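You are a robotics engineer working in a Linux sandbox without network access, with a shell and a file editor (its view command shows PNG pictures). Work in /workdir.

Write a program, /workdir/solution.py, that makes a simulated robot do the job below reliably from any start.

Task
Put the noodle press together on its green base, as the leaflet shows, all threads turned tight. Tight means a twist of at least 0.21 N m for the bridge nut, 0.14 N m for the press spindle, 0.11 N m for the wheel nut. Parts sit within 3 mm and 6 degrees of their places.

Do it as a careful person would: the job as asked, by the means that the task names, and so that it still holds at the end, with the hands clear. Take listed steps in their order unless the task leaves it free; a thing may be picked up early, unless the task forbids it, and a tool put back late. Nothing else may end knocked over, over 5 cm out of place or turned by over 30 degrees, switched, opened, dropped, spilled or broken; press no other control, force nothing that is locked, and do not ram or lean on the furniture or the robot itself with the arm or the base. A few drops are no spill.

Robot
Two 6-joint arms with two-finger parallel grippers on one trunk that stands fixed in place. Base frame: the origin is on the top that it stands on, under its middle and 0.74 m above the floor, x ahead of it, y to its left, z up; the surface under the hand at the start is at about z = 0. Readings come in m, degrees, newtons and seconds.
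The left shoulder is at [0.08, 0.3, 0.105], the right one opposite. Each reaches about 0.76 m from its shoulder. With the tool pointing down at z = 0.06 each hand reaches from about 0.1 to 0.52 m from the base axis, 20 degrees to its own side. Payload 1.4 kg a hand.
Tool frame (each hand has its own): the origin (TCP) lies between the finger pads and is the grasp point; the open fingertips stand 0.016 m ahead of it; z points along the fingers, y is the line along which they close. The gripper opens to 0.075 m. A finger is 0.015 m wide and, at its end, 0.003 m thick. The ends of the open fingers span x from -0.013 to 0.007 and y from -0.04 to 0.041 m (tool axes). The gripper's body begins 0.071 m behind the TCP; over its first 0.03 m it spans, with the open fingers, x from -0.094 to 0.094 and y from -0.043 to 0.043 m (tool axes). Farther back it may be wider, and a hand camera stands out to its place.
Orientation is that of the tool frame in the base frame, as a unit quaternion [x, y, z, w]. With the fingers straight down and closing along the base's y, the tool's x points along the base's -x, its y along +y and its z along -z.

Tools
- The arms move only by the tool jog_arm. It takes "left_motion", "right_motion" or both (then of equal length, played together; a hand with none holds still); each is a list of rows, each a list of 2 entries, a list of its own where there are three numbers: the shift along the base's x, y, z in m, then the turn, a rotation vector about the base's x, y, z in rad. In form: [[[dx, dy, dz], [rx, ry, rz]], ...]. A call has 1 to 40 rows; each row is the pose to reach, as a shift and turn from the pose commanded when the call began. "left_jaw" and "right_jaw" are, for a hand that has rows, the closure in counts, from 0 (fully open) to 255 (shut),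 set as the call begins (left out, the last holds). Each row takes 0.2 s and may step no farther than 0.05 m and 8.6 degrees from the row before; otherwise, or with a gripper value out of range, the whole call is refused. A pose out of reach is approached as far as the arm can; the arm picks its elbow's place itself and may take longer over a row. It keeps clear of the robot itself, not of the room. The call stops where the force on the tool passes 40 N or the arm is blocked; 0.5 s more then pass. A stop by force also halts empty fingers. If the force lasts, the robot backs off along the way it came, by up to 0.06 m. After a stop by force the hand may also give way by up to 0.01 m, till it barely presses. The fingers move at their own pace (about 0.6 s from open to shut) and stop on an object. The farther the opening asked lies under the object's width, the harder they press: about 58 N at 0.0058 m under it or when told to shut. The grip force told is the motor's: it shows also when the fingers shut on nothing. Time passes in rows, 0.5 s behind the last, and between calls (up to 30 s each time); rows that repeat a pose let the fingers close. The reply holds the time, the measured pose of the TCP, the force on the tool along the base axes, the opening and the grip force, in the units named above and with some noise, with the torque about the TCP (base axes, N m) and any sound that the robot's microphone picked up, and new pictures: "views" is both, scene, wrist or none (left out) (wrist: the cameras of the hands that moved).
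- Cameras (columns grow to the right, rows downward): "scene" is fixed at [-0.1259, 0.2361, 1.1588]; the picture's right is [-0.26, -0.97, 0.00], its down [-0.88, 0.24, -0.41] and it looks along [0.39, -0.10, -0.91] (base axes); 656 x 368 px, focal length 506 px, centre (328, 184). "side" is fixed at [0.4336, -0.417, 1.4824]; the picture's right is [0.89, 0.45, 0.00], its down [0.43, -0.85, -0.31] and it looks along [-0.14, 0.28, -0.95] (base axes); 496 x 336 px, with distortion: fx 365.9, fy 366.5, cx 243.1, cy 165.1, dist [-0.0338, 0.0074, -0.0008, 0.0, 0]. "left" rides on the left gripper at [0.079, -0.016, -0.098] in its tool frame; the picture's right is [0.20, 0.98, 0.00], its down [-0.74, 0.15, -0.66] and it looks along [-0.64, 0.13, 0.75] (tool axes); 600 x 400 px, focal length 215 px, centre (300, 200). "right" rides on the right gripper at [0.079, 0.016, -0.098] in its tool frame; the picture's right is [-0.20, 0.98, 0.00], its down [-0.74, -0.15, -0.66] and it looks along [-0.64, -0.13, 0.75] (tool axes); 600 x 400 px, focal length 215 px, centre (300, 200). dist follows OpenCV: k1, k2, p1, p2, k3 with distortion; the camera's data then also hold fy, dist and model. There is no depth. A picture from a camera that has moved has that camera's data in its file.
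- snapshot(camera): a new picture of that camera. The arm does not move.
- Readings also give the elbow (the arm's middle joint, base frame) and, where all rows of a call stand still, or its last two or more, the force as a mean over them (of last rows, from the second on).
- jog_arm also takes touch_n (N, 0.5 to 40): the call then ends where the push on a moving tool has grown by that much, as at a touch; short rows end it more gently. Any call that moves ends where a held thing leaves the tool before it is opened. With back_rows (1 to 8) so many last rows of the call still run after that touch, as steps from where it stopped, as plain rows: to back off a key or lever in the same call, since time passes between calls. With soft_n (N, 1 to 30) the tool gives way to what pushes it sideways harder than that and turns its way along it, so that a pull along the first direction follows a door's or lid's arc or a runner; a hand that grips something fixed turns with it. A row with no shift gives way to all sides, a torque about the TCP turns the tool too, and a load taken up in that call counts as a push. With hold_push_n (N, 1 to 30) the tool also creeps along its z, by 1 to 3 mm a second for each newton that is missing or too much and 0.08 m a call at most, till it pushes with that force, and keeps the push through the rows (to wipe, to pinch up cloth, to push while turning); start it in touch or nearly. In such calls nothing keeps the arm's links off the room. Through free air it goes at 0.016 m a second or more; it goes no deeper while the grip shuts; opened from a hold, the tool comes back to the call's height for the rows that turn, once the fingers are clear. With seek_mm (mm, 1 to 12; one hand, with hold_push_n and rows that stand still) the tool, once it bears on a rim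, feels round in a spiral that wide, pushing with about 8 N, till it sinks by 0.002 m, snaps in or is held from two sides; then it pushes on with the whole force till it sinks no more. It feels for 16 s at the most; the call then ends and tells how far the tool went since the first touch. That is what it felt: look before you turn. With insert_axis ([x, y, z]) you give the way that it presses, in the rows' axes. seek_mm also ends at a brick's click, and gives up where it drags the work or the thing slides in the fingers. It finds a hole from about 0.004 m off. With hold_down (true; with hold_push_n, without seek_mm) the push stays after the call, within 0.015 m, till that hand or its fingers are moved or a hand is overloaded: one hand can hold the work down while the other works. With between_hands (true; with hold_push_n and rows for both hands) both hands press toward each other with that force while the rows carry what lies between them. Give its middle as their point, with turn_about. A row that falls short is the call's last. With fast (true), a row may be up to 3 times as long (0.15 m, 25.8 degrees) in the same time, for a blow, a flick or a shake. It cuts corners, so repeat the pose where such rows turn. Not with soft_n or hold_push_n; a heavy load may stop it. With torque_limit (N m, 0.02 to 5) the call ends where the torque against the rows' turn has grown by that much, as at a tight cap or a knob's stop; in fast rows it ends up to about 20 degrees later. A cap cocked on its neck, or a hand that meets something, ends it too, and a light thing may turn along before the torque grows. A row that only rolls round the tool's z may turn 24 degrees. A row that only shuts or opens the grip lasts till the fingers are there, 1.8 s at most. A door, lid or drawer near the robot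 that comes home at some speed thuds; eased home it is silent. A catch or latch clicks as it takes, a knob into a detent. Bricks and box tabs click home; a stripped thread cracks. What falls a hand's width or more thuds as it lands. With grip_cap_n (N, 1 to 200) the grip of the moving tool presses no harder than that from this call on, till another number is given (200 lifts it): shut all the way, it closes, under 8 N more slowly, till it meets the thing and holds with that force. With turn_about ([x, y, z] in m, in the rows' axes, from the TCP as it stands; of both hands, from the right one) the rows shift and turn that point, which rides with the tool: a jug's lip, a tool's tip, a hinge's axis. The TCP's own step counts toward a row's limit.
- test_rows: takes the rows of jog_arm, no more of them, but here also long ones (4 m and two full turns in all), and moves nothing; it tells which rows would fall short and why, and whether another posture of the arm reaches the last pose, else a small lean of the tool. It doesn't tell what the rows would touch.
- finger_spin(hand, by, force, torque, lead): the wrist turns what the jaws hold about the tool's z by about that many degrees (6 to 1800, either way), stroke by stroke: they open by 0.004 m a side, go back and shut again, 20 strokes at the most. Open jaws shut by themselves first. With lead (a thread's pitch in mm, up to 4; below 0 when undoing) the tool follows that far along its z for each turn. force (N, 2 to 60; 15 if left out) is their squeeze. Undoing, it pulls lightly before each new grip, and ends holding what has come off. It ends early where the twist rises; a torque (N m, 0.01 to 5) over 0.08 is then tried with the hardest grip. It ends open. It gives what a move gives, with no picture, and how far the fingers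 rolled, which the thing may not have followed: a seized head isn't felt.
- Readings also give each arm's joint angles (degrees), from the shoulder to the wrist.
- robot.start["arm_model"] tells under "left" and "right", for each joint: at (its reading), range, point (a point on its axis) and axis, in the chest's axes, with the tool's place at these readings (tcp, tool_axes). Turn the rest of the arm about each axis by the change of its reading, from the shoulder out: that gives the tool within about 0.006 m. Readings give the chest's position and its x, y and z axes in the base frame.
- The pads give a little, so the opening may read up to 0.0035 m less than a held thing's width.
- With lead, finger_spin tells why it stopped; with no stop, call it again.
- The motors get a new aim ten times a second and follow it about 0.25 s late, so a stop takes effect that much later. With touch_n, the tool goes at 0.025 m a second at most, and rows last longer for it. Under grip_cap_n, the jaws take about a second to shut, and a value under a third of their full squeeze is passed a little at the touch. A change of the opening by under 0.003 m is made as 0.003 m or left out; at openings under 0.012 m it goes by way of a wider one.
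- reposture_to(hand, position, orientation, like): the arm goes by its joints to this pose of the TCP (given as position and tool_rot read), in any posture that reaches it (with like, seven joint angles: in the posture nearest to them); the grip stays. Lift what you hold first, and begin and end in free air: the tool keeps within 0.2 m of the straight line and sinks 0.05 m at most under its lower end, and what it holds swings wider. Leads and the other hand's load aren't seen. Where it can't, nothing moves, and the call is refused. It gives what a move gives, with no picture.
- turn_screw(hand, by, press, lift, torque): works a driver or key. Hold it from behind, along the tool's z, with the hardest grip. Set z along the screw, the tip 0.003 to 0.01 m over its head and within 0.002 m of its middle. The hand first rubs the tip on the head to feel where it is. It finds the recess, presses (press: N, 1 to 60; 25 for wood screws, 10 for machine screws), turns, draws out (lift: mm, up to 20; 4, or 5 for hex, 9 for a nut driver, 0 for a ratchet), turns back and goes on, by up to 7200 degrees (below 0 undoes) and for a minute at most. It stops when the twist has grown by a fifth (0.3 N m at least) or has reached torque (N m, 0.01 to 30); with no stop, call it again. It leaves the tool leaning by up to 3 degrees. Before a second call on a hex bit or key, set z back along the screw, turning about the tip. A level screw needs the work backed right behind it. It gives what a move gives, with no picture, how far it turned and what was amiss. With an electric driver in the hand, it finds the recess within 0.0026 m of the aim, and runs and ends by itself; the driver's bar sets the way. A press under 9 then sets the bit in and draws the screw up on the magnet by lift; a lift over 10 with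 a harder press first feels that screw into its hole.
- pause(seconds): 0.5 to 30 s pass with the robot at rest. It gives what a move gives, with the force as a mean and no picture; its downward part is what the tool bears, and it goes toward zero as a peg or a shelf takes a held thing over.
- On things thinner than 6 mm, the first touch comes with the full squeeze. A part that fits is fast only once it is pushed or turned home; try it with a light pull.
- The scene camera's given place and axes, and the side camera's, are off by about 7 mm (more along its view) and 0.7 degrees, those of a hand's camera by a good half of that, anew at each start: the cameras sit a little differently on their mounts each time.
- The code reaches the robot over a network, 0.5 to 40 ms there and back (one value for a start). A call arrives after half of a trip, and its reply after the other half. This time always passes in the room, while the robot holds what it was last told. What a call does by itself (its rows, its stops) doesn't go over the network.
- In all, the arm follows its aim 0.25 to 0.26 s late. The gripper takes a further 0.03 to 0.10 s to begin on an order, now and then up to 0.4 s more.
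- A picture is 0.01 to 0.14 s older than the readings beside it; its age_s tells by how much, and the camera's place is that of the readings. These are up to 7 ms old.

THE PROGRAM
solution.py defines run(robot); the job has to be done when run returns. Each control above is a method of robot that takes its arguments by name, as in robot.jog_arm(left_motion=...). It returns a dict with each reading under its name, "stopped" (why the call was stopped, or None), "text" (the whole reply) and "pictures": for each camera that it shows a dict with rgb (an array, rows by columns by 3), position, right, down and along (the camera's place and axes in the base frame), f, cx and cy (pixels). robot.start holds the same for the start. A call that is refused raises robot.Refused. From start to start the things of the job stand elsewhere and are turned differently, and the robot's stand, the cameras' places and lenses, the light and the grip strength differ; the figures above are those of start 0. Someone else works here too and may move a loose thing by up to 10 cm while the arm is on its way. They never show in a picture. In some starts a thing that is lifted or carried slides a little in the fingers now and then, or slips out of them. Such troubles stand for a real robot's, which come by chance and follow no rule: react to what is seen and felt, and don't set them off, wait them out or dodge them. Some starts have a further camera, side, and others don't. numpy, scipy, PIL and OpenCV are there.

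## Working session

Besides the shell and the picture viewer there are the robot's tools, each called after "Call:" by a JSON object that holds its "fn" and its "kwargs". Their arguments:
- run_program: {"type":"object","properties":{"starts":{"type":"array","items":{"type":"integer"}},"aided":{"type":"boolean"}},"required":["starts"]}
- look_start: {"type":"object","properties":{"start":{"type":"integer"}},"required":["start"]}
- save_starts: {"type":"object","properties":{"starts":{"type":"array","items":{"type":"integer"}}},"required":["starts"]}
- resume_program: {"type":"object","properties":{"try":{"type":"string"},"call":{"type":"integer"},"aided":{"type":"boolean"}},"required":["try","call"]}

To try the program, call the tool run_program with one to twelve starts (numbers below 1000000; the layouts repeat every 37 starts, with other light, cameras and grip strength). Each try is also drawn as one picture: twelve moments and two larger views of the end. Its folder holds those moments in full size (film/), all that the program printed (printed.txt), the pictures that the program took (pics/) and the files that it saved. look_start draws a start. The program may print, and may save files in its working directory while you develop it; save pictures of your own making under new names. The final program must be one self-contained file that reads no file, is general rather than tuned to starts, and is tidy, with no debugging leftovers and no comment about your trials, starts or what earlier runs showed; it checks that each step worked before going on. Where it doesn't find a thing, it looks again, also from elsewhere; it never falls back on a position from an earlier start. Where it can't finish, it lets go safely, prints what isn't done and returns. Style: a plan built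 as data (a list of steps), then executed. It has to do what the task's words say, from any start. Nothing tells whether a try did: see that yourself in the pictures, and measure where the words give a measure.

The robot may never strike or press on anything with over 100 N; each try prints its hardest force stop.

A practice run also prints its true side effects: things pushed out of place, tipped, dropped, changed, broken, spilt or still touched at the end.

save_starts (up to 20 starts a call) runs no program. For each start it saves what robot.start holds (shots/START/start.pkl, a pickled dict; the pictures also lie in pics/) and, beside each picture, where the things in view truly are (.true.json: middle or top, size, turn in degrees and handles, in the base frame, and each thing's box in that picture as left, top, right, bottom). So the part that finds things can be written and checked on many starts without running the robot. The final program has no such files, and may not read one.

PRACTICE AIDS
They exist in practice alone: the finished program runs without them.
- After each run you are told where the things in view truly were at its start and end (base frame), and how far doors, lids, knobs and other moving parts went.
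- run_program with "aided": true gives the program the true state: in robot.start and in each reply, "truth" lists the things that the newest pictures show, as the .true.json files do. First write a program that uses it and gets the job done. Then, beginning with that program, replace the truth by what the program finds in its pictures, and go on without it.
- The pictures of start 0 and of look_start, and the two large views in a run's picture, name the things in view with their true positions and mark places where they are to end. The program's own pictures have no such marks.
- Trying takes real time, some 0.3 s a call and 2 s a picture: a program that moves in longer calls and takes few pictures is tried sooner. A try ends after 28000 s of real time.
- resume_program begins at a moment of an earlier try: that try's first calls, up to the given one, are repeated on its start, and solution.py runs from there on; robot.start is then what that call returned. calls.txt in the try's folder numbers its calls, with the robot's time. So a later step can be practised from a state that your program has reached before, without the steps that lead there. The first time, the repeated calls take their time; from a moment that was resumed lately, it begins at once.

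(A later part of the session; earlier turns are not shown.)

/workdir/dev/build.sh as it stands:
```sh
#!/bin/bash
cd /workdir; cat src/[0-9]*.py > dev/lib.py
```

```bash
cd /workdir; cat src/70_job.py
```

```text
# ---------------------------------------------------------------- the job

# A part goes to x on the base, in or on another part.  Heights (mm) are those of its foot: where it
# begins to engage and where it ends.  It goes the last millimetres (turn) only by turning, and a
# thread must then bear the torque (N m).
Step = namedtuple("Step", "kind x on entry seat turn torque", defaults=[0, 0])
PLAN = [
    Step("drip pan", 0, "base", 22, 18),
    Step("noodle sieve", 0, "drip pan", 35, 21),
    Step("short pillar", ROD_X, "base", 211, 18),
    Step("short pillar", -ROD_X, "base", 211, 18),
    Step("barrel yoke", 0, "base", 211, 73),
    Step("noodle die", 0, "barrel yoke", 89, 83),
    Step("dough barrel", 0, "noodle die", 97, 86),
    Step("wooden plunger", 0, "dough barrel", 146, 86),
    Step("thrust pad", 0, "wooden plunger", 165, 158),
    Step("tall pillar", ROD_X, "base", 211, 83),
    Step("tall pillar", -ROD_X, "base", 211, 83),
    Step("press bridge", 0, "base", 211, 183),
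    Step("bridge nut", ROD_X, "base", 211, 197, 7.3, 0.21),
    Step("bridge nut", -ROD_X, "base", 211, 197, 7.3, 0.21),
    Step("press spindle", 0, "press bridge", 207, 177, 9, 0.14),
    Step("hand wheel", 0, "press spindle", 248, 226, 8.5),
    Step("wheel nut", 0, "press spindle", 248, 238, 5, 0.11),
]
OUTLOOKS = np.array([[-12, -15, 87, 80, -8, -72], [-2, -22, 99, 78, -33, -99], [54, 6, 84, 73, -53, -106],
                     [89, -20, 108, 81, -64, -104], [58, -18, 94, 81, 21, 72], [1, -24, 104, 81, 42, 104]]) * DEG
ATTEMPTS = 10
SURVEY = [*OUTLOOKS[:4], PARK, *OUTLOOKS[4:], PARK]


class Job:
    def __init__(self, robot):
        self.robot, self.world = robot, World()
        self.world.note(robot.start)
        self.arms = {hand: Arm(robot, self.world, hand) for hand in SIDE}
        self.ruled_out, self.failed_grips = [], []

    # ------------------------------------------------------------ seeing

    def rise(self, arm):
        """Lifts the tool straight up, leaning it outward as much as the wrist needs."""
        start = arm.pose
        tilts = np.arange(0, 60, 2)[:, None] * DEG * np.r_[0, 0, 0, np.sin(arm.q[0]), -np.cos(arm.q[0]), 0]
        path = [arm.q]
        for height in np.arange(0.015, 0.28 - start[2, 3], 0.015):
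            q = arm.joints(shift(z=height) @ nudged(start, tilts))
            path.append(q[np.minimum(joint_leeway(q), 3 * DEG).argmax()])
        if len(path) > 1:
            arm.follow(paced(arm.hand, np.array(path), 0.5))

    def pictures(self, *arms):
        """New views from the cameras of these arms."""
        reply = self.robot.jog_arm(views="wrist", **{arm.hand + "_motion": [[[0, 0, 0], [0, 0, 0]]] for arm in arms})
        self.world.note(reply)
        return [self.world.view(arm.hand, reply["pictures"][arm.hand]) for arm in arms]

    def overviews(self):
        return [self.world.view(camera, self.robot.snapshot(camera=camera)["pictures"][camera])
                for camera in self.robot.start["pictures"] if camera not in SIDE]

    def gather(self):
        """Adds views of the whole table to the kept ones."""
        for hand, postures in (("left", [PARK]), ("right", SURVEY), ("left", SURVEY)):
            for q in postures:
                self.arms[hand].travel(mirrored(hand, q))
                if q is not PARK:
                    self.world.kept += self.pictures(self.arms[hand])
        self.world.kept += self.overviews()

    def survey(self):
        world = self.world
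        world.kept = [world.view(camera, picture) for camera, picture in self.robot.start["pictures"].items()]
        for arm in self.arms.values():
            self.rise(arm)
        self.gather()
        map_table(world, world.kept)
        if missing(world, "base"):
            raise Trouble("the base is nowhere to be seen")
        find_leaflet(world, world.kept, world.the("base"))
        for kind in STOCK:
            while missing(world, kind):
                world.lose(world.add(kind, np.eye(4), spread_of(1, 1)))
                locate(world, world.kept, world.things[-1], ANYWHERE, least_support(kind))
        self.check_headings(world.kept, world.present)
        world.kept = []

    def look(self, *arms):
        """Fits the world to new pictures from these arms; gives each seen thing's support."""
        return self.study(self.pictures(*arms))

    def study(self, views):
        world = self.world
        for thing in world.present:
            if thing.holder:
                world.loosen(thing, spread_of([0.4, 0.1, 0.4], 0.5), np.zeros(3))
            else:
                world.loosen(thing, resting_spread(thing.kind, thing.anchor, 0.3, 0.1))
        supports, changed = world.supports(world.fit(views)), False
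        for thing, support in supports.items():
            if thing.holder:
                changed |= self.follow_slide(views, thing, support)
            elif support < 0.3 and not thing.fitted and thing.kind != "base":
                thing.lost = True
                changed |= locate(world, views, thing, NEARBY, least_support(thing.kind) + 0.1)
                thing.lost = False
        changed |= self.check_headings(views, [thing for thing in supports if supports[thing] > 0.3])
        return world.supports(world.fit(views)) if changed else supports

    def follow_slide(self, views, thing, support):
        """Tries whether the views show a held thing slid or tipped in the fingers."""
        if support > (0.9 if len(views) > 1 else 0.6):
            return False
        down = -self.world.tool(thing.holder)[2, :3]
        slid = [shift(*down * drop) @ turn(1, angle * DEG) @ self.world.local(thing) for angle in (0, -10, 10) for drop in (0, 0.006)]
        return self.world.try_poses(views, thing, slid[:6 if support < 0.75 else 1], spread_of([2.5, 1, 2.5], [2, 4, 2]), support + 0.06)

    def check_headings(self, views, things):
        """Settles what outlines leave in doubt: how the spokes lie, and which end of the spindle is which."""
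        world, changed = self.world, False
        for thing in things:
            if thing.kind == "hand wheel" and not thing.holder:
                align_spokes(world, views, thing)
            if thing.kind in LYING and not (thing.holder or thing.fitted):
                pose = world.pose(thing)
                if min(length((world.camera_at(view)[0] - pose)[:3, 3]) for view in views) < 0.25 or len(views) > 2:
                    poses = [pose, end_for_end(thing.kind, pose)]
                    changed = world.try_poses(views, thing, poses, resting_spread(thing.kind, pose, 2, 4), 0.3)
        return changed

    def find(self, thing):
        """Seeks a lost thing: from over its last place with either hand, then all over the table."""
        world = self.world
        last = middle_of(thing.kind, world.pose(thing)) * [1, 1, 0]
        try:
            for arm in sorted(self.arms.values(), key=lambda arm: length(arm_root(arm.hand) - last)):
                self.park(self.arms[OTHER[arm.hand]])
                arm.travel(viewpoint(world, arm.space(), last, 0.32, 65 * DEG))
                world.kept += self.pictures(arm)
                self.study(world.kept[-1:])
                if locate(world, world.kept, thing, NEARBY, least_support(thing.kind) + 0.1, True, self.ruled_out):
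                    return
            self.gather()
            world.fit(world.kept[2:])
            if not locate(world, world.kept, thing, ANYWHERE, least_support(thing.kind), True, self.ruled_out):
                self.ruled_out = []
                raise Trouble("it is nowhere to be seen")
        finally:
            world.kept = []

    # ------------------------------------------------------------ taking and setting down

    def park(self, arm):
        if joint_travel(arm.q - mirrored(arm.hand, PARK)) > 0.03:
            arm.travel(mirrored(arm.hand, PARK))

    def allowed(self, hand, pose):
        """Whether a grip is worth trying: it hasn't failed, and the robot's own guard lets the tool there."""
        arm = self.arms[hand]
        if any(length(step_between(pose, failed) / spread_of(15, 20)) < 1 for failed in self.failed_grips):
            return False
        if min(length(pose[:2, 3] - arm_root(side)[:2]) for side in SIDE) > 0.27 and pose[0, 3] > 0.2:
            return True
        self.park(self.arms[OTHER[hand]])
        rows = step_between(tool_pose(hand, arm.aim), tool_pose(hand, np.linspace(arm.aim, arm.joints(shift(z=-0.004) @ pose), 40)))
        return not re.search(r"40 \(row", self.robot.test_rows(**{hand + "_motion": rows.reshape(-1, 2, 3).tolist()})["text"])

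    def pick(self, thing, transfer):
        world, arm, hold = self.world, self.arms[transfer.hand], transfer.hold

        def above(height):
            return shift(z=height) @ world.pose(thing) @ transfer.spin @ hold.pose

        planned, arm.hold = above(0), hold
        self.park(self.arms[OTHER[arm.hand]])
        arm.stay(opening=hold.opening)
        arm.travel(arm.joints(above(hover(thing.kind))))
        for height in (0.015, 0.0):
            if self.look(arm).get(thing, 0) < 0.3:
                self.ruled_out.append(middle_of(thing.kind, world.pose(thing)))
                world.lose(thing)
            if thing.lost or length(step_between(planned, above(0)) / spread_of(12, 12)) > 1:
                arm.glide(shift(z=hover(thing.kind)) @ planned)
                raise Trouble("it isn't where it was")
            arm.glide(above(height))
        reached = arm.settle(above(0), 1.2 * MM) < 0.004
        if reached:
            arm.stay(opening=0, grip_cap_n=200)
        if not max(hold.width - 0.005, 0.3 * hold.width) < arm.opening < hold.width + 0.003 or not reached:
            self.failed_grips.append(planned)
            arm.stay(opening=hold.opening, pressing=False)
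            arm.glide(above(hover(thing.kind)))
            self.look(arm)
            raise Trouble("the fingers missed it")
        world.hand_over(thing, arm.hand, spread_of(0.1, 0.1))
        world.loosen(thing, spread_of([0.4, 3, 0.4], [2, 0.7, 2]), np.zeros(3))
        world.pinch(thing, carry(transfer.spin, hold.pinched))
        arm.held = thing
        arm.glide(shift(z=hover(thing.kind)) @ arm.pose, 0.4)
        self.look(arm)

    def watch(self, berth, elevation):
        """Sends the other hand to where its camera sees the berth's entry from the side."""
        world, arm, watcher = self.world, berth.arm, self.arms[OTHER[berth.arm.hand]]
        space, mouth = Space(world, watcher.hand, watcher.opening, other_q=berth.postures()), berth.seat()[:3, 3] + berth.entry * UP
        across = mouth - (arm.pose @ world.mount(arm.hand))[:3, 3]
        watcher.travel(viewpoint(world, space, mouth, 0.18, elevation, across))

    def bring(self, berth, elevation=20 * DEG):
        """Carries the held thing to just over its entry, and lines it up under both cameras."""
        arm = berth.arm
        self.park(self.arms[OTHER[arm.hand]])
        arm.travel(arm.joints(berth.tool(berth.entry + 0.022)))
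        self.watch(berth, elevation)
        for height in (0.01, 0.004):
            self.look(*self.arms.values())
            arm.glide(berth.tool(berth.entry + height))
        arm.settle(berth.tool(berth.entry + 0.003), 0.9 * MM)

    def let_go(self, berth, height=0.0, on=None):
        """Leaves the thing at this height over its seat; tells whether both cameras then show it there."""
        world, arm, thing = self.world, berth.arm, berth.thing
        left_at, seat = world.pose(thing), shift(z=height) @ berth.seat()
        aside = np.clip((left_at - seat)[:2, 3], -MM, MM) if on else (left_at - seat)[:2, 3]
        arm.release()
        world.put(thing, shift(*aside) @ seat @ turn(2, yaw_of(inverse(seat) @ left_at)),
                  spread_of([1, 1, 0.5], [0.3, 0.3, 1]) if on else resting_spread(thing.kind, seat, 2, 2), on)
        arm.glide(shift(z=0.02) @ arm.pose, 0.4)
        views = self.pictures(*self.arms.values())
        support = self.study(views).get(thing, 1)
        if support < 0.6 and not world.try_poses(views, thing, [left_at], spread_of(3, 4), max(support + 0.2, 0.55)) and support < 0.25:
            world.lose(thing)
        arm.glide(shift(z=berth.entry + 0.01) @ arm.pose, 0.6)
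        pose = inverse(shift(z=height) @ berth.seat()) @ world.pose(thing)
        return not thing.lost and length(pose[:3, 3]) < 0.0035 and pose[2, 2] > np.cos(6 * DEG)

    def set_down(self, arm, spot=None):
        """Puts the held thing on the table."""
        if spot is None:
            spot = Chooser(self.world, arm.held).spot_for(arm.hand, arm.hold)
        berth = Berth(arm, arm.held, spot.copy, 0.0, False)
        self.bring(berth, 30 * DEG)
        berth.sink(0, 0.5 * MM)
        self.let_go(berth)

    # ------------------------------------------------------------ the steps

    def seat_pose(self, step):
        """A part's place: as near to its place on the base as the part that takes it allows."""
        seat = self.world.pose(self.world.the("base")) @ shift(step.x * MM, 0, step.seat * MM)
        below = self.world.pose(self.world.the(step.on))
        aside = (below @ shift(step.x * MM, 0, step.entry * MM - below[2, 3]) - seat)[:2, 3]
        return shift(*unit(aside) * max(length(aside) - 0.5 * MM, 0)) @ seat

    def take(self, step, thing):
        """Gets the thing into a hand, held so that it can go to its place."""
        for _ in range(4):
            if thing.lost:
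                self.find(thing)
            rise = (step.entry - step.seat) * MM + 0.025
            transfer = Chooser(self.world, thing).choose(self.seat_pose(step), rise, step.turn > 0, self.allowed)
            self.pick(thing, transfer)
            if transfer.goal is None:
                return
            self.set_down(self.arms[thing.holder], transfer.goal)
        raise Trouble("no grip suits its place")

    def fit(self, step, thing, attempt):
        """Puts the held thing in its place, or into the start of its thread."""
        arm = self.arms[thing.holder]
        berth = Berth(arm, thing, partial(self.seat_pose, step), (step.entry - step.seat) * MM, step.turn > 0)
        self.bring(berth, (20, 40, 10)[attempt % 3] * DEG)
        height = step.turn * MM if step.torque else 0.0
        try:
            berth.insert(step.turn * MM)
            if step.turn and not step.torque:
                berth.key()
            self.look(*self.arms.values())
            if berth.offset[2] > height + 0.0035 or length(berth.offset[:2]) > 0.005:
                raise Trouble("it doesn't go in")
            if step.torque:
                berth.start_thread()
        except Trouble:
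            arm.glide(shift(z=berth.entry + 0.02 - berth.offset[2]) @ arm.pose, 0.4)
            raise
        thing.fitted = True
        thing.fitted = self.let_go(berth, height, self.world.the("base"))
        if not thing.fitted:
            raise Trouble("it doesn't sit in its place")

    def screw(self, step, thing):
        """Turns a thing that has caught its thread down till it is tight."""
        world, chooser = self.world, Chooser(self.world, thing)
        hand, hold = chooser.options[chooser.rate_goal(self.seat_pose(step), 0.035, True).argmax()]
        arm, seat = self.arms[hand], partial(self.seat_pose, step)
        arm.hold, height = hold, np.clip((world.pose(thing) - seat())[2, 3], MM, step.turn * MM)
        berth = Berth(arm, thing, seat, 0.012, True)
        self.park(self.arms[OTHER[hand]])
        arm.stay(opening=hold.opening)
        arm.travel(arm.joints(berth.tool(height + 0.025)))
        self.watch(berth, 20 * DEG)
        self.look(*self.arms.values())
        arm.glide(berth.tool(height))
        arm.settle(berth.tool(height), 1.2 * MM)
        world.loosen(thing, spread_of([0, 0, step.turn / 2], 0))
        try:
            berth.tighten(height, step.torque)
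        except Trouble:
            arm.release()
            arm.glide(shift(z=0.025) @ arm.pose)
            self.look(*self.arms.values())
            raise
        world.put(thing, seat(), spread_of(1, 1))
        if not self.let_go(berth, 0.0, world.the("base")):
            raise Trouble("it is tight short of its place")

    def do(self, step):
        """Carries a step out; after a mishap it goes on from whatever state that left."""
        spare = [thing for thing in self.world.things if thing.kind == step.kind and not thing.fitted]
        thing = min(spare, key=lambda thing: (thing.lost, length((self.world.pose(thing) - self.seat_pose(step))[:2, 3])))
        self.ruled_out, self.failed_grips, regrip = [], [], False
        for attempt in range(ATTEMPTS):
            held_before = bool(thing.holder)
            try:
                if thing.holder and regrip:
                    self.set_down(self.arms[thing.holder])
                if not (thing.fitted or thing.holder):
                    self.take(step, thing)
                if not thing.fitted:
                    self.fit(step, thing, attempt)
                if step.torque:
                    self.screw(step, thing)
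                return
            except (Trouble, self.robot.Refused) as trouble:
                print(f"{step.kind}: {trouble}")
                regrip = isinstance(trouble, BadGrip) or (held_before and not regrip)
        raise Trouble(f"the {step.kind} could not be fitted")

    def leave(self):
        """Sets down what is still held, and clears the hands off the work."""
        for arm in sorted(self.arms.values(), key=lambda arm: not arm.held):
            with suppress(Trouble, self.robot.Refused):
                if arm.held:
                    self.set_down(arm)
                self.park(arm)


def run(robot):
    job, steps = Job(robot), list(PLAN)
    try:
        job.survey()
        while steps:
            job.do(steps[0])
            steps.pop(0)
    except (Trouble, robot.Refused) as trouble:
        print(f"Stopped: {trouble}.  Not done: {', '.join(step.kind for step in steps)}.")
    job.leave()
```

```bash
cd /workdir; cat src/00_head.py src/50_motion.py src/65_berth.py
```

```text
"""Assembles the noodle press on its green base.

The hand cameras find the parts and, from the same pictures, calibrate the arms.  Each step
of PLAN is then planned (hand, grip, way), carried out and checked by sight and by feel.
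"""
import re
from collections import namedtuple
from contextlib import suppress
from dataclasses import dataclass
from functools import lru_cache, partial
from itertools import compress, product

import cv2
import numpy as np
from scipy.linalg import cho_factor, cho_solve
from scipy.ndimage import gaussian_filter1d, maximum_filter1d
from scipy.spatial.transform import Rotation

MM = 0.001
DEG = np.pi / 180
UP = np.array([0.0, 0.0, 1.0])




# ---------------------------------------------------------------- free space and ways through it

class Trouble(Exception):
    """Something did not go as planned."""


class BadGrip(Trouble):
    """The thing has to be held differently."""


AMPLE = 0.04


@lru_cache(None)
def body_balls(kind):
    """Points all through a thing, as balls without size."""
    points = []
    for piece in SHAPES[kind]:
        if piece.half:
            section = list(product(*(np.linspace(-half, half, int(half / 0.008) + 2) for half in piece.half)))
        else:
            section = [radius * np.array([np.cos(angle), np.sin(angle)]) for radius in np.arange(piece.radius, 0, -0.018)
                       for angle in np.linspace(0, 2 * np.pi, int(radius / 0.003) + 5, endpoint=False)]
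        heights = np.linspace(piece.low, piece.high, int((piece.high - piece.low) / 0.02) + 2)
        points += [(*spot, height, 0) for spot in section for height in heights]
    return np.array(points)


def gaps_between(balls, others):
    """Distances between the surfaces of each ball and each other ball."""
    first, second = balls[..., :3], np.swapaxes(others[..., :3], -1, -2)
    square = (first**2).sum(-1, keepdims=True) - 2 * first @ second + (second**2).sum(-2, keepdims=True)
    return np.sqrt(np.maximum(square, 0)) - balls[..., 3:] - others[..., None, :, 3]


class Space:
    """The room that one arm has, with its jaws at some opening and perhaps a load (kind, pose in the tool)."""

    def __init__(self, world, hand, opening, load=None, without=(), other_q=None):
        self.hand, self.error, other = hand, world.belief["arm", hand], OTHER[hand]
        self.carried = hand_balls(hand, opening)
        self.fingers = slice(len(self.carried) - 2 * len(FINGER_BALLS), len(self.carried))
        if load:
            self.carried = np.vstack([self.carried, place_balls(load[1], body_balls(load[0]))])
        things = [(thing.kind, world.pose(thing)) for thing in world.present if thing.holder != hand and thing not in without]
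        self.obstacles = [(SHAPES[kind], inverse(pose)) for kind, pose in things]
        self.bounds = np.float32([place_balls(pose, np.r_[bounding_ball(kind)][None])[0] for kind, pose in things])
        links = true_links(other, world.stances[other].q if other_q is None else other_q, world.belief["arm", other])
        moving = np.concatenate([arm_balls(links), place_balls(links[-1], HAND_HULL)], -2).reshape(-1, 4)
        self.robot = np.float32(np.vstack([MAST_BALLS, foot_balls(hand), foot_balls(other), moving]))

    def joints(self, poses):
        return true_joints(self.hand, poses, self.error)

    def room(self, q):
        """For rows of joint angles, the least distance to anything (AMPLE at most)."""
        if len(q) > 400:
            return np.concatenate([self.room(q[i:i + 400]) for i in range(0, len(q), 400)])
        links = true_links(self.hand, q, self.error)
        arm, carried = np.float32(arm_balls(links)), np.float32(place_balls(links[-1], self.carried))
        balls = np.concatenate([carried, arm[:, 3:]], 1).reshape(-1, 4)
        gaps = np.minimum(balls[:, 2] - balls[:, 3], gaps_between(balls, self.robot).min(-1))
        for (pieces, into), near in zip(self.obstacles, gaps_between(self.bounds, balls) < AMPLE):
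            if near.any():
                local = carry(into, balls[near, :3])
                gaps[near] = np.min([gaps[near]] + [piece_distance(piece, local) - balls[near, 3] for piece in pieces], 0)
        gaps = gaps.reshape(len(q), len(self.carried) + arm.shape[1] - 3) - 3 * MM
        gaps[:, self.fingers] += 7 * MM
        own = gaps_between(carried[:, ::2], arm[:, :11]).min((1, 2))
        wrist_out = carry(inverse(links[0]), links[4][:, None, :3, 3])[:, 0, 0] - 0.05
        return np.min([gaps.min(1), own, wrist_out], 0).clip(None, AMPLE)

    def ease(self, poses):
        """For tool poses: 1 where they are comfortable, 0 or less where they can't be taken."""
        q = self.joints(poses.reshape(-1, 4, 4))
        ease = np.minimum((joint_leeway(q) - 2.5 * DEG) / (6 * DEG), ramp(q[:, 2], 27 * DEG, 50 * DEG))
        ease[ease > 0] = np.minimum(ease[ease > 0], (self.room(q[ease > 0]) - 2 * MM) / (4 * MM))
        return ease.reshape(poses.shape[:-2])

    def way(self, start, goal):
        """Postures between which the arm can move straight in its joints."""
        ends = np.array([start, goal])
        rooms, random = self.room(ends), np.random.default_rng(0)
        for margin, tries in ((0.025, 120), (0.014, 400), (0.007, 1200)):

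            def reach(first, last):
                q = np.linspace(first, last, int(joint_travel(last - first) / margin) + 2)
                wanted = np.minimum(margin, (rooms - 1.5 * MM + 0.15 * joint_travel(q[:, None] - ends)).min(1))
                for i in range(0, len(q), 16):
                    blocked = np.flatnonzero(self.room(q[i:i + 16]) < wanted[i:i + 16])
                    if len(blocked):
                        return q[max(i + blocked[0] - 2, 0)]
                return last

            way = connect(start, goal, reach, tries, random)
            if way:
                return shorten(way, reach)
        raise Trouble("there is no free way for the arm")


def joint_travel(change):
    """About how far any point of the arm moves for a change of its joints."""
    return length(change * [0.5, 0.5, 0.45, 0.27, 0.2, 0.14])


def connect(start, goal, reach, tries, random):
    """Grows a tree of postures from either end till they meet."""
    if reach(start, goal) is goal:
        return [start, goal]
    trees = [[start]], [[goal]]

    def grow(tree, target):
        branch = tree[joint_travel(np.array([branch[-1] for branch in tree]) - target).argmin()]
        end = reach(branch[-1], target)
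        if joint_travel(end - branch[-1]) > 0:
            tree.append(branch + [end])
        return end

    for attempt in range(tries):
        own, other = trees[attempt % 2], trees[1 - attempt % 2]
        upward = np.array([0, -0.5, -0.3, 0, 0, 0]) + random.normal(size=6) * [0.4, 0.3, 0.3, 0.4, 0.4, 0.6]
        target = own[random.integers(len(own))][-1] + random.uniform(0.1, 1) * upward
        end = grow(own, np.clip(target, JOINT_LOW + 4 * DEG, JOINT_HIGH - 4 * DEG))
        if own[-1][-1] is end and grow(other, end) is end:
            return trees[0][-1] + trees[1][-1][-2::-1]
    return None


def shorten(way, reach):
    for _ in range(2 if len(way) > 2 else 0):
        rest = [q for first, last in zip(way, way[1:]) for q in np.linspace(first, last, 4)[1:]]
        way = way[:1]
        while rest:
            farthest = next((i for i in range(len(rest) - 1, 0, -1) if reach(way[-1], rest[i]) is rest[i]), 0)
            way, rest = way + [rest[farthest]], rest[farthest + 1:]
    return way


# ---------------------------------------------------------------- moving an arm

def paced(hand, q, speed):
    """Rows along a finely given path that start and end gently."""
    poses = tool_pose(hand, q)
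    steps = step_between(poses[:-1], poses[1:])
    rows = np.max([length(steps[:, :3]) / 0.045, length(steps[:, 3:]) / (8 * DEG),
                   np.abs(np.diff(q, axis=0)).max(1) / (12 * DEG)], 0) / speed
    done = np.r_[0, np.cumsum(rows + 1e-9)]
    shares = np.r_[0.3, 0.7, np.ones(int(done[-1])), 0.6, 0.25] if done[-1] > 0.4 else np.ones(1)
    return np.array([np.interp(np.cumsum(shares) / shares.sum() * done[-1], done, joint) for joint in q.T]).T


class Arm:
    """Moves one arm in true coordinates.  Its aim is the posture it would have if nothing held it back."""

    def __init__(self, robot, world, hand):
        self.robot, self.world, self.hand = robot, world, hand
        self.aim, self.reply, self.held, self.hold = self.q, robot.start, None, None

    @property
    def q(self):
        return self.world.stances[self.hand].q

    @property
    def opening(self):
        return self.world.stances[self.hand].opening

    @property
    def pose(self):
        return self.world.tool(self.hand)

    @property
    def aimed_pose(self):
        return self.world.arm_at(self.hand, self.aim + self.world.belief[self.world.stances[self.hand]])[0]

    def joints(self, poses):
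        belief = self.world.belief
        return true_joints(self.hand, poses, belief["arm", self.hand]) - belief[self.world.stances[self.hand]]

    def space(self, without=()):
        load = self.held and (self.held.kind, self.world.local(self.held))
        return Space(self.world, self.hand, self.opening, load, without)

    def strain(self, q, push):
        """How far beyond each posture the soft joints must aim for the tool to push down with that force."""
        slopes = [(tool_pose(self.hand, q + step) - tool_pose(self.hand, q))[:, 2, 3] for step in np.eye(6) * 1e-4]
        return -push * 1e4 * np.transpose(slopes) / JOINT_STIFFNESS

    def follow(self, q, pressing=False, push=0.0, opening=None, **options):
        """Runs through postures, one a row; tells whether it came to their end."""
        if opening is not None:
            options[self.hand + "_jaw"] = int(np.clip(round(255 * (1 - opening / FULL_OPENING)), 0, 255))
        q = q + self.strain(q, push) if push else q
        while len(q):
            rows = step_between(tool_pose(self.hand, self.aim), tool_pose(self.hand, q[:40]))
            count = np.r_[length(rows[:, 3:]) > 140 * DEG, True].argmax()
            options[self.hand + "_motion"] = rows[:count].reshape(-1, 2, 3).tolist()
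            self.reply = self.robot.jog_arm(**options)
            self.world.note(self.reply)
            whole = not self.reply["stopped"] and "out of reach" not in self.reply["text"]
            self.aim, q = q[count - 1] if whole and (pressing or count < len(q)) else self.q, q[count:]
            if self.held and (self.opening < 0.25 * self.hold.width or "left the tool" in self.reply["text"]):
                self.world.lose(self.held)
                self.held, self.aim = None, self.q
                raise Trouble("it slipped out of the fingers")
            if not whole:
                return False
        return True

    def glide(self, pose, speed=0.6, **options):
        """Moves the tool in a straight line."""
        start = self.aimed_pose
        q = self.joints(nudged(start, np.linspace(0, 1, 30)[:, None] * step_between(start, pose)))
        return self.follow(paced(self.hand, q, speed), **options)

    def nudge(self, offset, speed=0.35):
        """Shifts the aim of a tool that may be touching something."""
        return self.glide(shift(*offset) @ self.aimed_pose, speed, pressing=True)

    def travel(self, goal, **options):
        """Moves to a posture round whatever is in the way."""
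        way = self.space().way(self.aim, goal)
        rows = [paced(self.hand, np.linspace(first, last, 40), 0.8 if self.held else 1.0) for first, last in zip(way, way[1:])]
        if not self.follow(np.vstack(rows), **options):
            raise Trouble("the arm was stopped on its way")

    def settle(self, pose, within=0.7 * MM, tries=4):
        """Makes up for the joints' friction till the tool is at the pose; tells how far off it stays."""
        for _ in range(tries):
            miss = step_between(self.pose, pose)
            if length(miss[:3] * [1, 1, 0.6]) < within and length(miss[3:]) < 0.7 * DEG:
                break
            self.glide(pose)
        return length((self.pose - pose)[:3, 3])

    def stay(self, rows=1, **options):
        return self.follow(np.tile(self.aim, (rows, 1)), **{"pressing": True, **options})

    def release(self):
        """Stops pressing, then opens the jaws."""
        self.follow(self.q[None], pressing=True)
        if self.held:
            self.world.hand_over(self.held, None, spread_of(1, 1))
        self.held = None
        self.stay(opening=self.hold.opening, pressing=False)

    def read(self, name):
        return np.array(self.reply[f"{self.hand}_{name}"])

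    def mean(self, name, count):
        readings = [self.read(name)]
        for _ in range(count - 1):
            self.stay()
            readings.append(self.read(name))
        return np.mean(readings, 0)


# ---------------------------------------------------------------- seating and screwing

class Berth:
    """An arm's work on a thing at its seat, which is entered from some height above it."""

    def __init__(self, arm, thing, seat, entry, turning):
        self.world, self.arm, self.thing, self.seat, self.entry = arm.world, arm, thing, seat, entry
        self.yaw = self.stroke = 0.0
        yaws = yaw_of(symmetries(None, 72) if turning else symmetries(thing.kind))
        rates = comfort(Space(self.world, arm.hand, arm.hold.opening, None, [thing], mirrored(OTHER[arm.hand], PARK)),
                        self.tool(0, yaws), entry + 0.022)
        if rates.max() < 0:
            raise BadGrip("it can't be set down as it is held")
        self.yaw, free = yaws[rates.argmax()], np.roll(rates > 0, -rates.argmax())
        if turning:
            ahead, behind = free.argmin() - 1, free[::-1].argmin()
            self.yaw, self.stroke = self.yaw + ahead * 5 * DEG, min(ahead + behind, 27) * 5 * DEG

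    @property
    def grip(self):
        """The tool's pose in the thing's frame."""
        return inverse(self.world.local(self.thing)) if self.thing.holder else self.arm.hold.pose

    def tool(self, height, yaw=0.0):
        """The tool's pose that has the thing at this height over its seat."""
        return shift(z=height) @ self.seat() @ turn(2, self.yaw + yaw) @ self.grip

    @property
    def offset(self):
        return (self.arm.pose @ inverse(self.grip) - self.seat())[:3, 3]

    @property
    def swung(self):
        return yaw_of(self.arm.pose @ inverse(self.tool(0)))

    def postures(self):
        """Postures that span the arm's work here."""
        heights, yaws = np.meshgrid(np.linspace(0, self.entry + 0.03, 4), np.linspace(0, -self.stroke, int(3 * self.stroke) + 1))
        return self.arm.joints(self.tool(heights.ravel(), yaws.ravel()))

    def sink(self, height, within):
        """Lowers the thing toward a height, gently; tells whether it got there."""
        for _ in range(int(max(self.offset[2] - height, 0) / 0.04) + 4):
            if self.offset[2] < height + within:
                return True
            way = self.offset[2] - height
            self.arm.nudge(np.r_[-0.7 * self.offset[:2], -min(way - 0.005, 0.04) if way > 0.016 else -way - 0.5 * MM])
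            if self.arm.read("force")[2] > 5.5:
                break
        return self.offset[2] < height + within

    def insert(self, height=0.0):
        """Lowers the thing through the entry to a height, feeling for the way in where it is held up."""
        for goal, within in ((max(self.entry - 0.008, height), 0.002), (height, 0.001)):
            if not self.sink(goal, within) and self.offset[2] > goal + 0.0035:
                self.arm.stay(hold_push_n=6, seek_mm=5, insert_axis=[0, 0, -1], pressing=False)
                if not self.sink(goal, within) and self.offset[2] > goal + 0.005:
                    return

    def swing(self, start, end, height, speed, push=0.0, **options):
        """Swings the tool about the seat's axis, once the jaws have done as told; tells whether it got round."""
        arm = self.arm
        q = paced(arm.hand, arm.joints(self.tool(height, np.linspace(start, end, 40))), speed)
        return arm.follow(np.vstack([arm.aim, q + arm.strain(q, push)]), **options)

    def key(self):
        """Turns the thing on the end of a hexagon till it drops over it."""
        for yaw in np.arange(4 * DEG, min(self.stroke, 80 * DEG), 4 * DEG):
            if self.offset[2] < 0.004:
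                break
            self.arm.follow(self.arm.joints(self.tool(self.offset[2], -yaw))[None], push=3, pressing=True)
        self.sink(0, 0.001)

    def start_thread(self):
        """Turns the thing into its thread, and tries with a light pull that it has caught."""
        height = self.offset[2]
        self.swing(0, -self.stroke, height, 0.7, push=3, pressing=True)
        self.arm.follow(self.arm.q[None], push=-3, pressing=True)
        if self.offset[2] > height + 0.004:
            raise Trouble("the thread has not caught")

    def tighten(self, height, torque):
        """Turns the thing stroke by stroke till it bears more than the torque.

        The fingers' squeeze limits the torque.  As they would slip off in a long stroke, the
        strokes are short once the thread resists.
        """
        arm, idle = self.arm, [0.03]
        angle, squeeze, turned, proofs = self.stroke, 4.5 * torque / arm.hold.width, 0.0, 0
        for _ in range(120):
            limit = {"torque_limit": 0.7 * torque} if angle == self.stroke else {}
            whole = self.swing(0, -angle, height, 0.8, pressing=True, opening=0, grip_cap_n=min(squeeze, 200), **limit)
            if abs(arm.opening - arm.hold.width) > 0.004:
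                raise Trouble("the fingers slipped off it")
            twist = arm.read("torque")[2] - np.median(idle)
            if whole and (twist > 0.06 or not limit):
                twist = arm.mean("torque", 4)[2] - np.median(idle)
            proofs += whole and twist > 1.15 * torque
            if proofs == 2:
                return turned
            if whole and twist < 0.06:
                idle.append(arm.read("torque")[2])
                angle = self.stroke
            else:
                angle, squeeze = 20 * DEG, squeeze * (1.2 if twist < 1.5 * torque and not limit else 1)
            turned -= self.swung
            height = max(height + self.swung / (2 * np.pi) * MM, MM)
            self.swing(self.swung, 0, height, 1.0, opening=arm.hold.width + 0.012)
            arm.settle(self.tool(height), 1.8 * MM, 2)
        raise Trouble("it doesn't get tight")
```

```bash
cd /workdir; cat src/60_plan.py; cat dev/ed.py; head -70 runs/017_start3/notes.txt
```

```text
# ---------------------------------------------------------------- choosing hand and grip

Hold = namedtuple("Hold", "pose width opening merit pinched")
Transfer = namedtuple("Transfer", "hand hold spin goal")


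def holds(width, opening, low, tilts, radius=0.0, azimuths=(0,), merit=0.0, flat=False):
    """Ways to hold a thing (mm, degrees), with the best tilt first.

    The fingertips reach down to low.  They close on the thing's axis, or on a wall at that radius.
    """
    found = []
    for (rank, tilt), azimuth, side in product(enumerate(tilts), azimuths, (1, -1) if radius else (1,)):
        tool = turn(1, np.pi - tilt * DEG) @ shift(z=-6 * MM)
        depth = -carry(tool, FINGER[2:5] * MM)[:, 2].min()
        middle = turn(2, azimuth * DEG) @ shift(0, side * radius * MM, low * MM + depth)
        pinched = carry(middle, np.array([(0, 0, 1), (0, 0, -1), (1, 0, 0), (-1, 0, 0)][:4 if flat or radius else 2]) * 8 * MM)
        found.append(Hold(middle @ tool, width * MM, opening * MM, merit - 0.08 * rank, pinched))
    return found


HOLDS = {
    "drip pan": holds(2.4, 18, 6, (15, 0, 30, -15, 45), radius=50.4),
    "noodle sieve": holds(2.6, 18, 15, (15, 0, 30, -15, 45), radius=46),
    "short pillar": holds(23, 40, 34, (61, 58, 64, 40, 20, 0, -20)),
    "tall pillar": holds(23, 40, 48, (45, 55, 35, 65, 20, 0, -20)),
    "barrel yoke": holds(67, 75, 2.5, (30, 40, 20, 0, -20), azimuths=(42, -42, 0)),
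    "noodle die": holds(54.6, 68, 6.5, (15, 30, 0, 45, -20)),
    "dough barrel": holds(53, 72, 28, (30, 45, 15, 0, 55, -20)),
    "wooden plunger": holds(40, 58, 63, (35, 45, 25, 60, 10, -10)),
    "thrust pad": holds(19.4, 34, 9.5, (30, 40, 20, 50, 0, -20)),
    "press bridge": holds(30, 48, 3, (30, 40, 20, 0, -20), flat=True)
    + holds(26, 44, 16, (30, 40, 50, 20, 0), azimuths=(30, 60, 90, -30, -60), merit=-0.4),
    "bridge nut": holds(28, 44, 4, (42, 35, 46, 25, 0, -20)),
    "press spindle": holds(26, 42, 31, (65, 55, 75, 45, 90, 35, 105, -60, -45, -75, -90)),
    "hand wheel": holds(9.5, 22, 2.5, (35, 42, 25, 0, -20), radius=40.7),
    "wheel nut": holds(24, 40, 3, (42, 35, 46, 25, 0, -20)),
}
FOLDS = {"barrel yoke": 2, "press bridge": 2, "hand wheel": 6}
LYING = {"press spindle"}
PARK = np.array([50, -25, 92, 70, 0, 0]) * DEG


def mirrored(hand, q):
    """A posture given for the left arm, for either arm."""
    return q * [SIDE[hand], 1, 1, 1, SIDE[hand], SIDE[hand]]


def hover(kind):
    """How far over its grip a hand is clear of a thing's top."""
    return max(0.05, 0.78 * height_of(kind))


def symmetries(kind, steps=36):
    count = FOLDS.get(kind, steps)
    return turn(2, np.arange(count) * 2 * np.pi / count)


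def column_ease(space, tools, rise):
    """How easily the tool takes each pose and moves straight up from it."""
    heights = np.linspace(0, rise, int(rise / 0.04) + 2)
    ease = np.where(np.abs(tools[..., 2, 1]) < 0.15, 1.0, 0.0)
    for height in np.roll(heights, 1):
        ease[ease > 0] = np.minimum(ease[ease > 0], space.ease(shift(z=height) @ tools[ease > 0]))
    return ease


def comfort(space, tools, rise):
    """Like column_ease, with a liking for much room and a straight wrist."""
    ease = column_ease(space, tools, rise)
    q = space.joints(shift(z=0.02) @ tools[ease > 0])
    balls = place_balls(shift(*-arm_root(space.hand)[:2]) @ tools[ease > 0], HAND_HULL)
    from_foot = (piece_distance(SHAPES["foot plate"][0], balls) - balls[..., 3]).min(-1)
    ease[ease > 0] += 0.7 + ramp(from_foot, -0.05, 0.04) + 10 * space.room(q) - 0.25 * q[:, 4] ** 2 - 0.05 * q[:, 5] ** 2
    return np.where(ease > 0, ease, -np.inf)


class Chooser:
    """Works out who takes a thing how, and whether it must be set down on the way."""

    def __init__(self, world, thing):
        self.world, self.thing = world, thing
        self.options = list(product(SIDE, HOLDS[thing.kind]))
        self.spaces = {(hand, opening): Space(world, hand, opening, None, [thing], mirrored(OTHER[hand], PARK))
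                       for hand, opening in {(hand, hold.opening) for hand, hold in self.options}}
        self.spots, self.room = self.free_spots()
        self.at_spots = lru_cache(None)(
            lambda i: self.rate(self.options[i], self.spots, hover(thing.kind), symmetries(thing.kind, 12)).max(1))

    def rate(self, option, poses, rise, spins=None):
        """The comfort of a hand and hold, for poses of the thing and each of its symmetries."""
        hand, hold = option
        tools = poses[..., None, :, :] @ (symmetries(self.thing.kind) if spins is None else spins) @ hold.pose
        return comfort(self.spaces[hand, hold.opening], tools, rise) + hold.merit / 2

    def free_spots(self):
        """Poses on the table with room round them, and how much."""
        kind = self.thing.kind
        yaws = np.arange(0, 360 / FOLDS.get(kind, 1), 30) if kind in FOLDS or kind in LYING else [0]
        x, y, yaw = np.array(list(product(np.arange(0.14, 0.56, 0.04), np.arange(-0.56, 0.57, 0.04), yaws))).T
        spots = shift(x, y) @ turn(2, yaw * DEG) @ attitudes(kind)[int(kind in LYING)]
        space = next(iter(self.spaces.values()))
        points = carry(spots, body_balls(kind)[::2, :3])
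        room = np.min([piece_distance(piece, carry(into, points)).min(1) for pieces, into in space.obstacles for piece in pieces], 0)
        return spots[room > 0.014], np.minimum(room[room > 0.014], 0.03)

    def choose(self, goal, rise, turning, allowed):
        """The next transfer: to the goal (then its own goal is None), or to a spot on the table."""
        now, spins = self.world.pose(self.thing), symmetries(self.thing.kind)
        takes = np.array([self.rate(option, now, hover(self.thing.kind)) for option in self.options])
        put = self.rate_goal(goal, rise, turning)
        while takes.max() > 0 and put.max() > 0:
            take = takes.max(1)
            best, spot = (take + put).argmax(), None
            if min(take[best], put[best]) < 1.5:
                first = self.by_spots(take)
                total = np.max(list(first.values()), 0) + np.max(list(self.by_spots(put).values()), 0) + 30 * self.room
                if total.max(initial=-np.inf) > 2 * (take[best] + put[best]) + 1.5:
                    best, spot = max(first, key=lambda i: first[i][total.argmax()]), self.spots[total.argmax()]
                elif take[best] + put[best] < 0:
                    raise Trouble("there is no spot to change the grip at")
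            (hand, hold), spin = self.options[best], takes[best].argmax()
            if allowed(hand, now @ spins[spin] @ hold.pose):
                return Transfer(hand, hold, spins[spin], spot)
            takes[best, spin] = -np.inf
        raise Trouble("neither hand can " + ("take it" if put.max() > 0 else "reach its place"))

    def rate_goal(self, goal, rise, turning):
        """How well each option suits a goal, at which the thing may have to be turned."""
        rates = np.array([self.rate(option, goal, rise, symmetries(None) if turning else None) for option in self.options])
        strokes = (rates > 0).sum(1) * 10
        return rates.max(1) + (np.where(strokes >= 70, (strokes - 110) / 60, -np.inf) if turning else 0)

    def by_spots(self, rates):
        """For the three best options of each hand, how good each spot is as the other end of a transfer."""
        ranked = [i for i in np.argsort(-rates) if rates[i] > 0]
        return {i: np.minimum(self.at_spots(i), rates[i] + 0.5) + rates[i]
                for hand in SIDE for i in [i for i in ranked if self.options[i][0] == hand][:3]}

    def spot_for(self, hand, hold):
        """A spot at which to set the thing down as it is held now; near the middle, either hand can take it again."""
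        held = hand, hold._replace(pose=inverse(self.world.local(self.thing)))
        merit = self.rate(held, self.spots, hover(self.thing.kind), symmetries(self.thing.kind, 12)).max(1)
        merit += 30 * self.room - 2 * length(self.spots[:, :2, 3] - [0.3, 0])
        if merit.max(initial=-np.inf) == -np.inf:
            raise Trouble("there is no spot to set it down at")
        return self.spots[merit.argmax()]


@lru_cache(None)
def stock_postures():
    low, high = np.array([[-100, -60, 35, -30, -72, -110], [130, 50, 150, 82, 72, 110]]) * DEG
    return np.random.default_rng(0).uniform(low, high, (30000, 6))


def viewpoint(world, space, point, distance, elevation, across=None):
    """A posture from which a hand's camera sees the point well, if possible across a direction."""
    q = mirrored(space.hand, stock_postures())
    cameras = tool_pose(space.hand, q + space.error[:6]) @ world.mount(space.hand)
    seen, back = carry(inverse(cameras), point[None])[:, 0], cameras[:, :3, 3] - point
    merit = -10 * np.abs(length(back) - distance) - 2.5 * np.abs(np.arcsin(unit(back)[:, 2]) - elevation)
    merit -= 0.6 * joint_travel(q - world.stances[space.hand].q)
    if across is not None:
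        merit += 2.5 * np.abs(np.cross(unit(back * [1, 1, 0]), unit(across * [1, 1, 0]))[:, 2])
    framed = (np.abs(seen[:, 0]) < 0.85 * seen[:, 2]) & (np.abs(seen[:, 1] + 0.5 * seen[:, 2]) < 0.2 * seen[:, 2])
    ranked = np.flatnonzero(framed)[np.argsort(-merit[framed])]
    ranked = ranked[space.room(q[ranked]) > 0.03][:60]
    if not len(ranked):
        raise Trouble("there is no place to look from")
    targets = point + np.array(list(product((-0.012, 0.012), (-0.012, 0.012), (0, 0.02))))
    for i in ranked:
        eye = cameras[i, :3, 3]
        hidden = balls_hide(space.robot, eye, targets + 0.06 * unit(back[i]))
        for pieces, into in space.obstacles:
            local = carry(into, np.vstack([eye, targets + 0.04 * unit(back[i])]))
            hidden |= np.any([piece_entry(piece, local[0], local[1:]) < 1 for piece in pieces], 0)
        merit[i] -= 4 * hidden.mean()
    return q[ranked[merit[ranked].argmax()]]
import os;os.chdir('/workdir')
def edit(f,*pairs):
    import glob
    f=glob.glob(f'src/{f}*')[0] if f.isdigit() else f;s=open(f).read()
    for a,b in pairs:
        if isinstance(a,tuple): i=s.index(a[0]);j=s.index(a[1],i) if a[1] else len(s);s=s[:i]+b+s[j:]
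        else: assert s.count(a)==1,(f,a,s.count(a));s=s.replace(a,b)
    open(f,'w').write(s);os.system('bash dev/build.sh')
STEP 14 press spindle
544 choose left -75 [0.25 0.18]
550 look l sup 0.05 base 0.98 [-0.  0. -0. -0.  0.  0.] 
TROUBLE press spindle: it isn't where it was
551 FIND
551 STATE find t=1153
553 look l sup -1.00 base 0.90 [-0.  0. -0. -0.  0.  0.] 
557 look r sup -1.00 base 0.87 [ 0.  0. -0. -0.  0.  0.] 
TROUBLE press spindle: it is nowhere to be seen
590 FIND
590 STATE find t=1238
592 look l sup -1.00 base 0.94 [-0.  -0.1  0.   0.  -0.  -0. ] 
595 look r sup -1.00 base 0.84 [ 0. -0. -0. -0.  0.  0.] 
595 FOUND [0.424 0.058 0.013] 0.0 [([0.391, 0.067, 0.013], 90, [-0.003, 0.028])]
595 choose right 55 [ 0.1  -0.04]
599 look r sup 0.59 base 0.77 [-0.3 -0.2 -0.  -0.  -0.  -0.4] ALT
601 look r sup 0.48 base 0.67 [-0.2  0.1 -0.   0.   0.  -0.2] ALT
606 look r sup 0.68 base 0.71 [ 0.3 -0.9  0.7  0.1  2.4  0.4] ALT
606 STATE picked 25.0 t=1278
610 look lr sup 0.65 base 0.36 [ 0.5  0.8 -0.7 -0.3 -0.3  0.7] 
612 look lr sup 0.61 base -1.00 [ 0.3 -0.  -0.4 -0.   0.3 -0.3] 
618 look lr sup 0.70 base -1.00 [ 0.3 -0.2  0.   0.   0.   0.4] ALT
621 choose left 65 
624 look l sup 0.57 base 0.82 [ 0.1  0.8  0.  -0.   0.   0.2] ALT
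626 look l sup 0.57 base 0.45 [-0.1  0.   0.  -0.   0.  -0.2] ALT
630 look l sup 0.78 base 0.77 [ 0.9  0.  -1.3 -0.2  2.1 -0.2] 
630 STATE picked 25.0 t=1323
634 look lr sup 0.72 base -1.00 [-0.5  0.3  0.7 -0.1 -2.2  0.4] 
636 look lr sup 0.69 base -1.00 [ 0.   0.   0.1 -0.3 -1.1 -0. ] 
639 inserted [-0.3 -0.4  9.6] 0 [0.4, -3.3, 2.1] 0.04 25.0 55.3
640 look lr sup 0.69 base 0.81 [ 0.  -0.1 -0.4  0.6  1.5 -0.1] ALT
642 pulled [ 0.7  0.6 10. ] -116 [0.7, -4.3, -5.5] 0.07 25.0 54.3
646 look lr sup 0.75 base 0.55 [-1.   0.   0.4 -0.2 -0.2 -0. ] 
647 STATE screw t=1360
655 look lr sup 0.70 base 0.89 [ 0.2 -0.1  0.1  0.2  0.2  0.1] 
stroke left 65 115
694 !! stopped in row 18 (left hand): the torque grew by the amount asked; the commanded pose is now the measured one
700 twist 0.17 20.3
705 twist 0.18 25.4
710 twist 0.18 32.0
715 twist 0.18 36.5
720 twist 0.21 55.1
725 twist 0.26 55.2
725 TIGHT 2124 [2.7 0.6 4. ] -19 [1.2, -0.5, 0.7] 0.17 24.8 55.2
729 look lr sup 0.67 base 0.96 [-0.6 -0.7 -0.6  0.3  0.2  0. ] 
PLACED press spindle [([0.36, 0.25, 0.212], 0, [0.176, 0.247])]
730 STATE done 14 t=1697
STEP 15 hand wheel
730 choose left 42 
735 look l sup 0.86 base -1.00 [-0.2 -0.4  0.1 -0.1  0.   3.4] ALT
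737 look l sup 0.95 base -1.00 [ 0.2  0.1 -0.  -0.   0.   3.8] ALT
743 look l sup 0.96 base -1.00 [ 0.1  0.2  0.8 -0.4  0.2  1. ] 
743 STATE picked 6.7 t=1719
747 look lr sup 0.93 base -1.00 [ 0.6 -0.3 -0.4  0.4  0.2 -1.3] 
749 look lr sup 0.93 base 0.91 [ 0.  -0.1 -0.2 -0.  -0.  -0.9] 
754 inserted [-0.2  0.7  8.7] 0 [1.7, -0.2, 0.6] -0.04 6.5 55.0
759 keyed [-0.6  1.1  0.9] -16 [1.2, -0.1, 1.8] -0.03 6.7 55.0
760 look lr sup 0.76 base 0.81 [ 0.2 -0.   0.1 -0.6 -0.3  0.5] 
764 look lr sup 0.85 base 0.76 [-0.3 -0.6 -0.8  0.2 -0.1 -2.9] ALT
PLACED hand wheel [([0.36, 0.25, 0.231], 0, [0.225, 0.237])]
765 STATE done 15 t=1752
STEP 16 wheel nut
765 choose left 46 
770 look l sup 0.99 base -1.00 [-1.   0.5  0.2 -0.1 -0.2 -0. ] 
772 look l sup 0.97 base -1.00 [-0.1  0.6  0.  -0.2 -0.2 -0. ] 
778 look l sup 0.94 base -1.00 [ 0.2 -0.1 -0.3  0.2  0.3 -0.1] 
778 STATE picked 22.5 t=1772
782 look lr sup 0.92 base -1.00 [-1.  -0.   1.5  0.1 -0.7 -0.2] 
784 look lr sup 0.88 base -1.00 [ 0.1  0.  -0.2 -0.   0.   0. ] 
789 inserted [0.3 0.5 5. ] 0 [-0.7, -0.5, -1.1] 0.06 22.5 54.9
```

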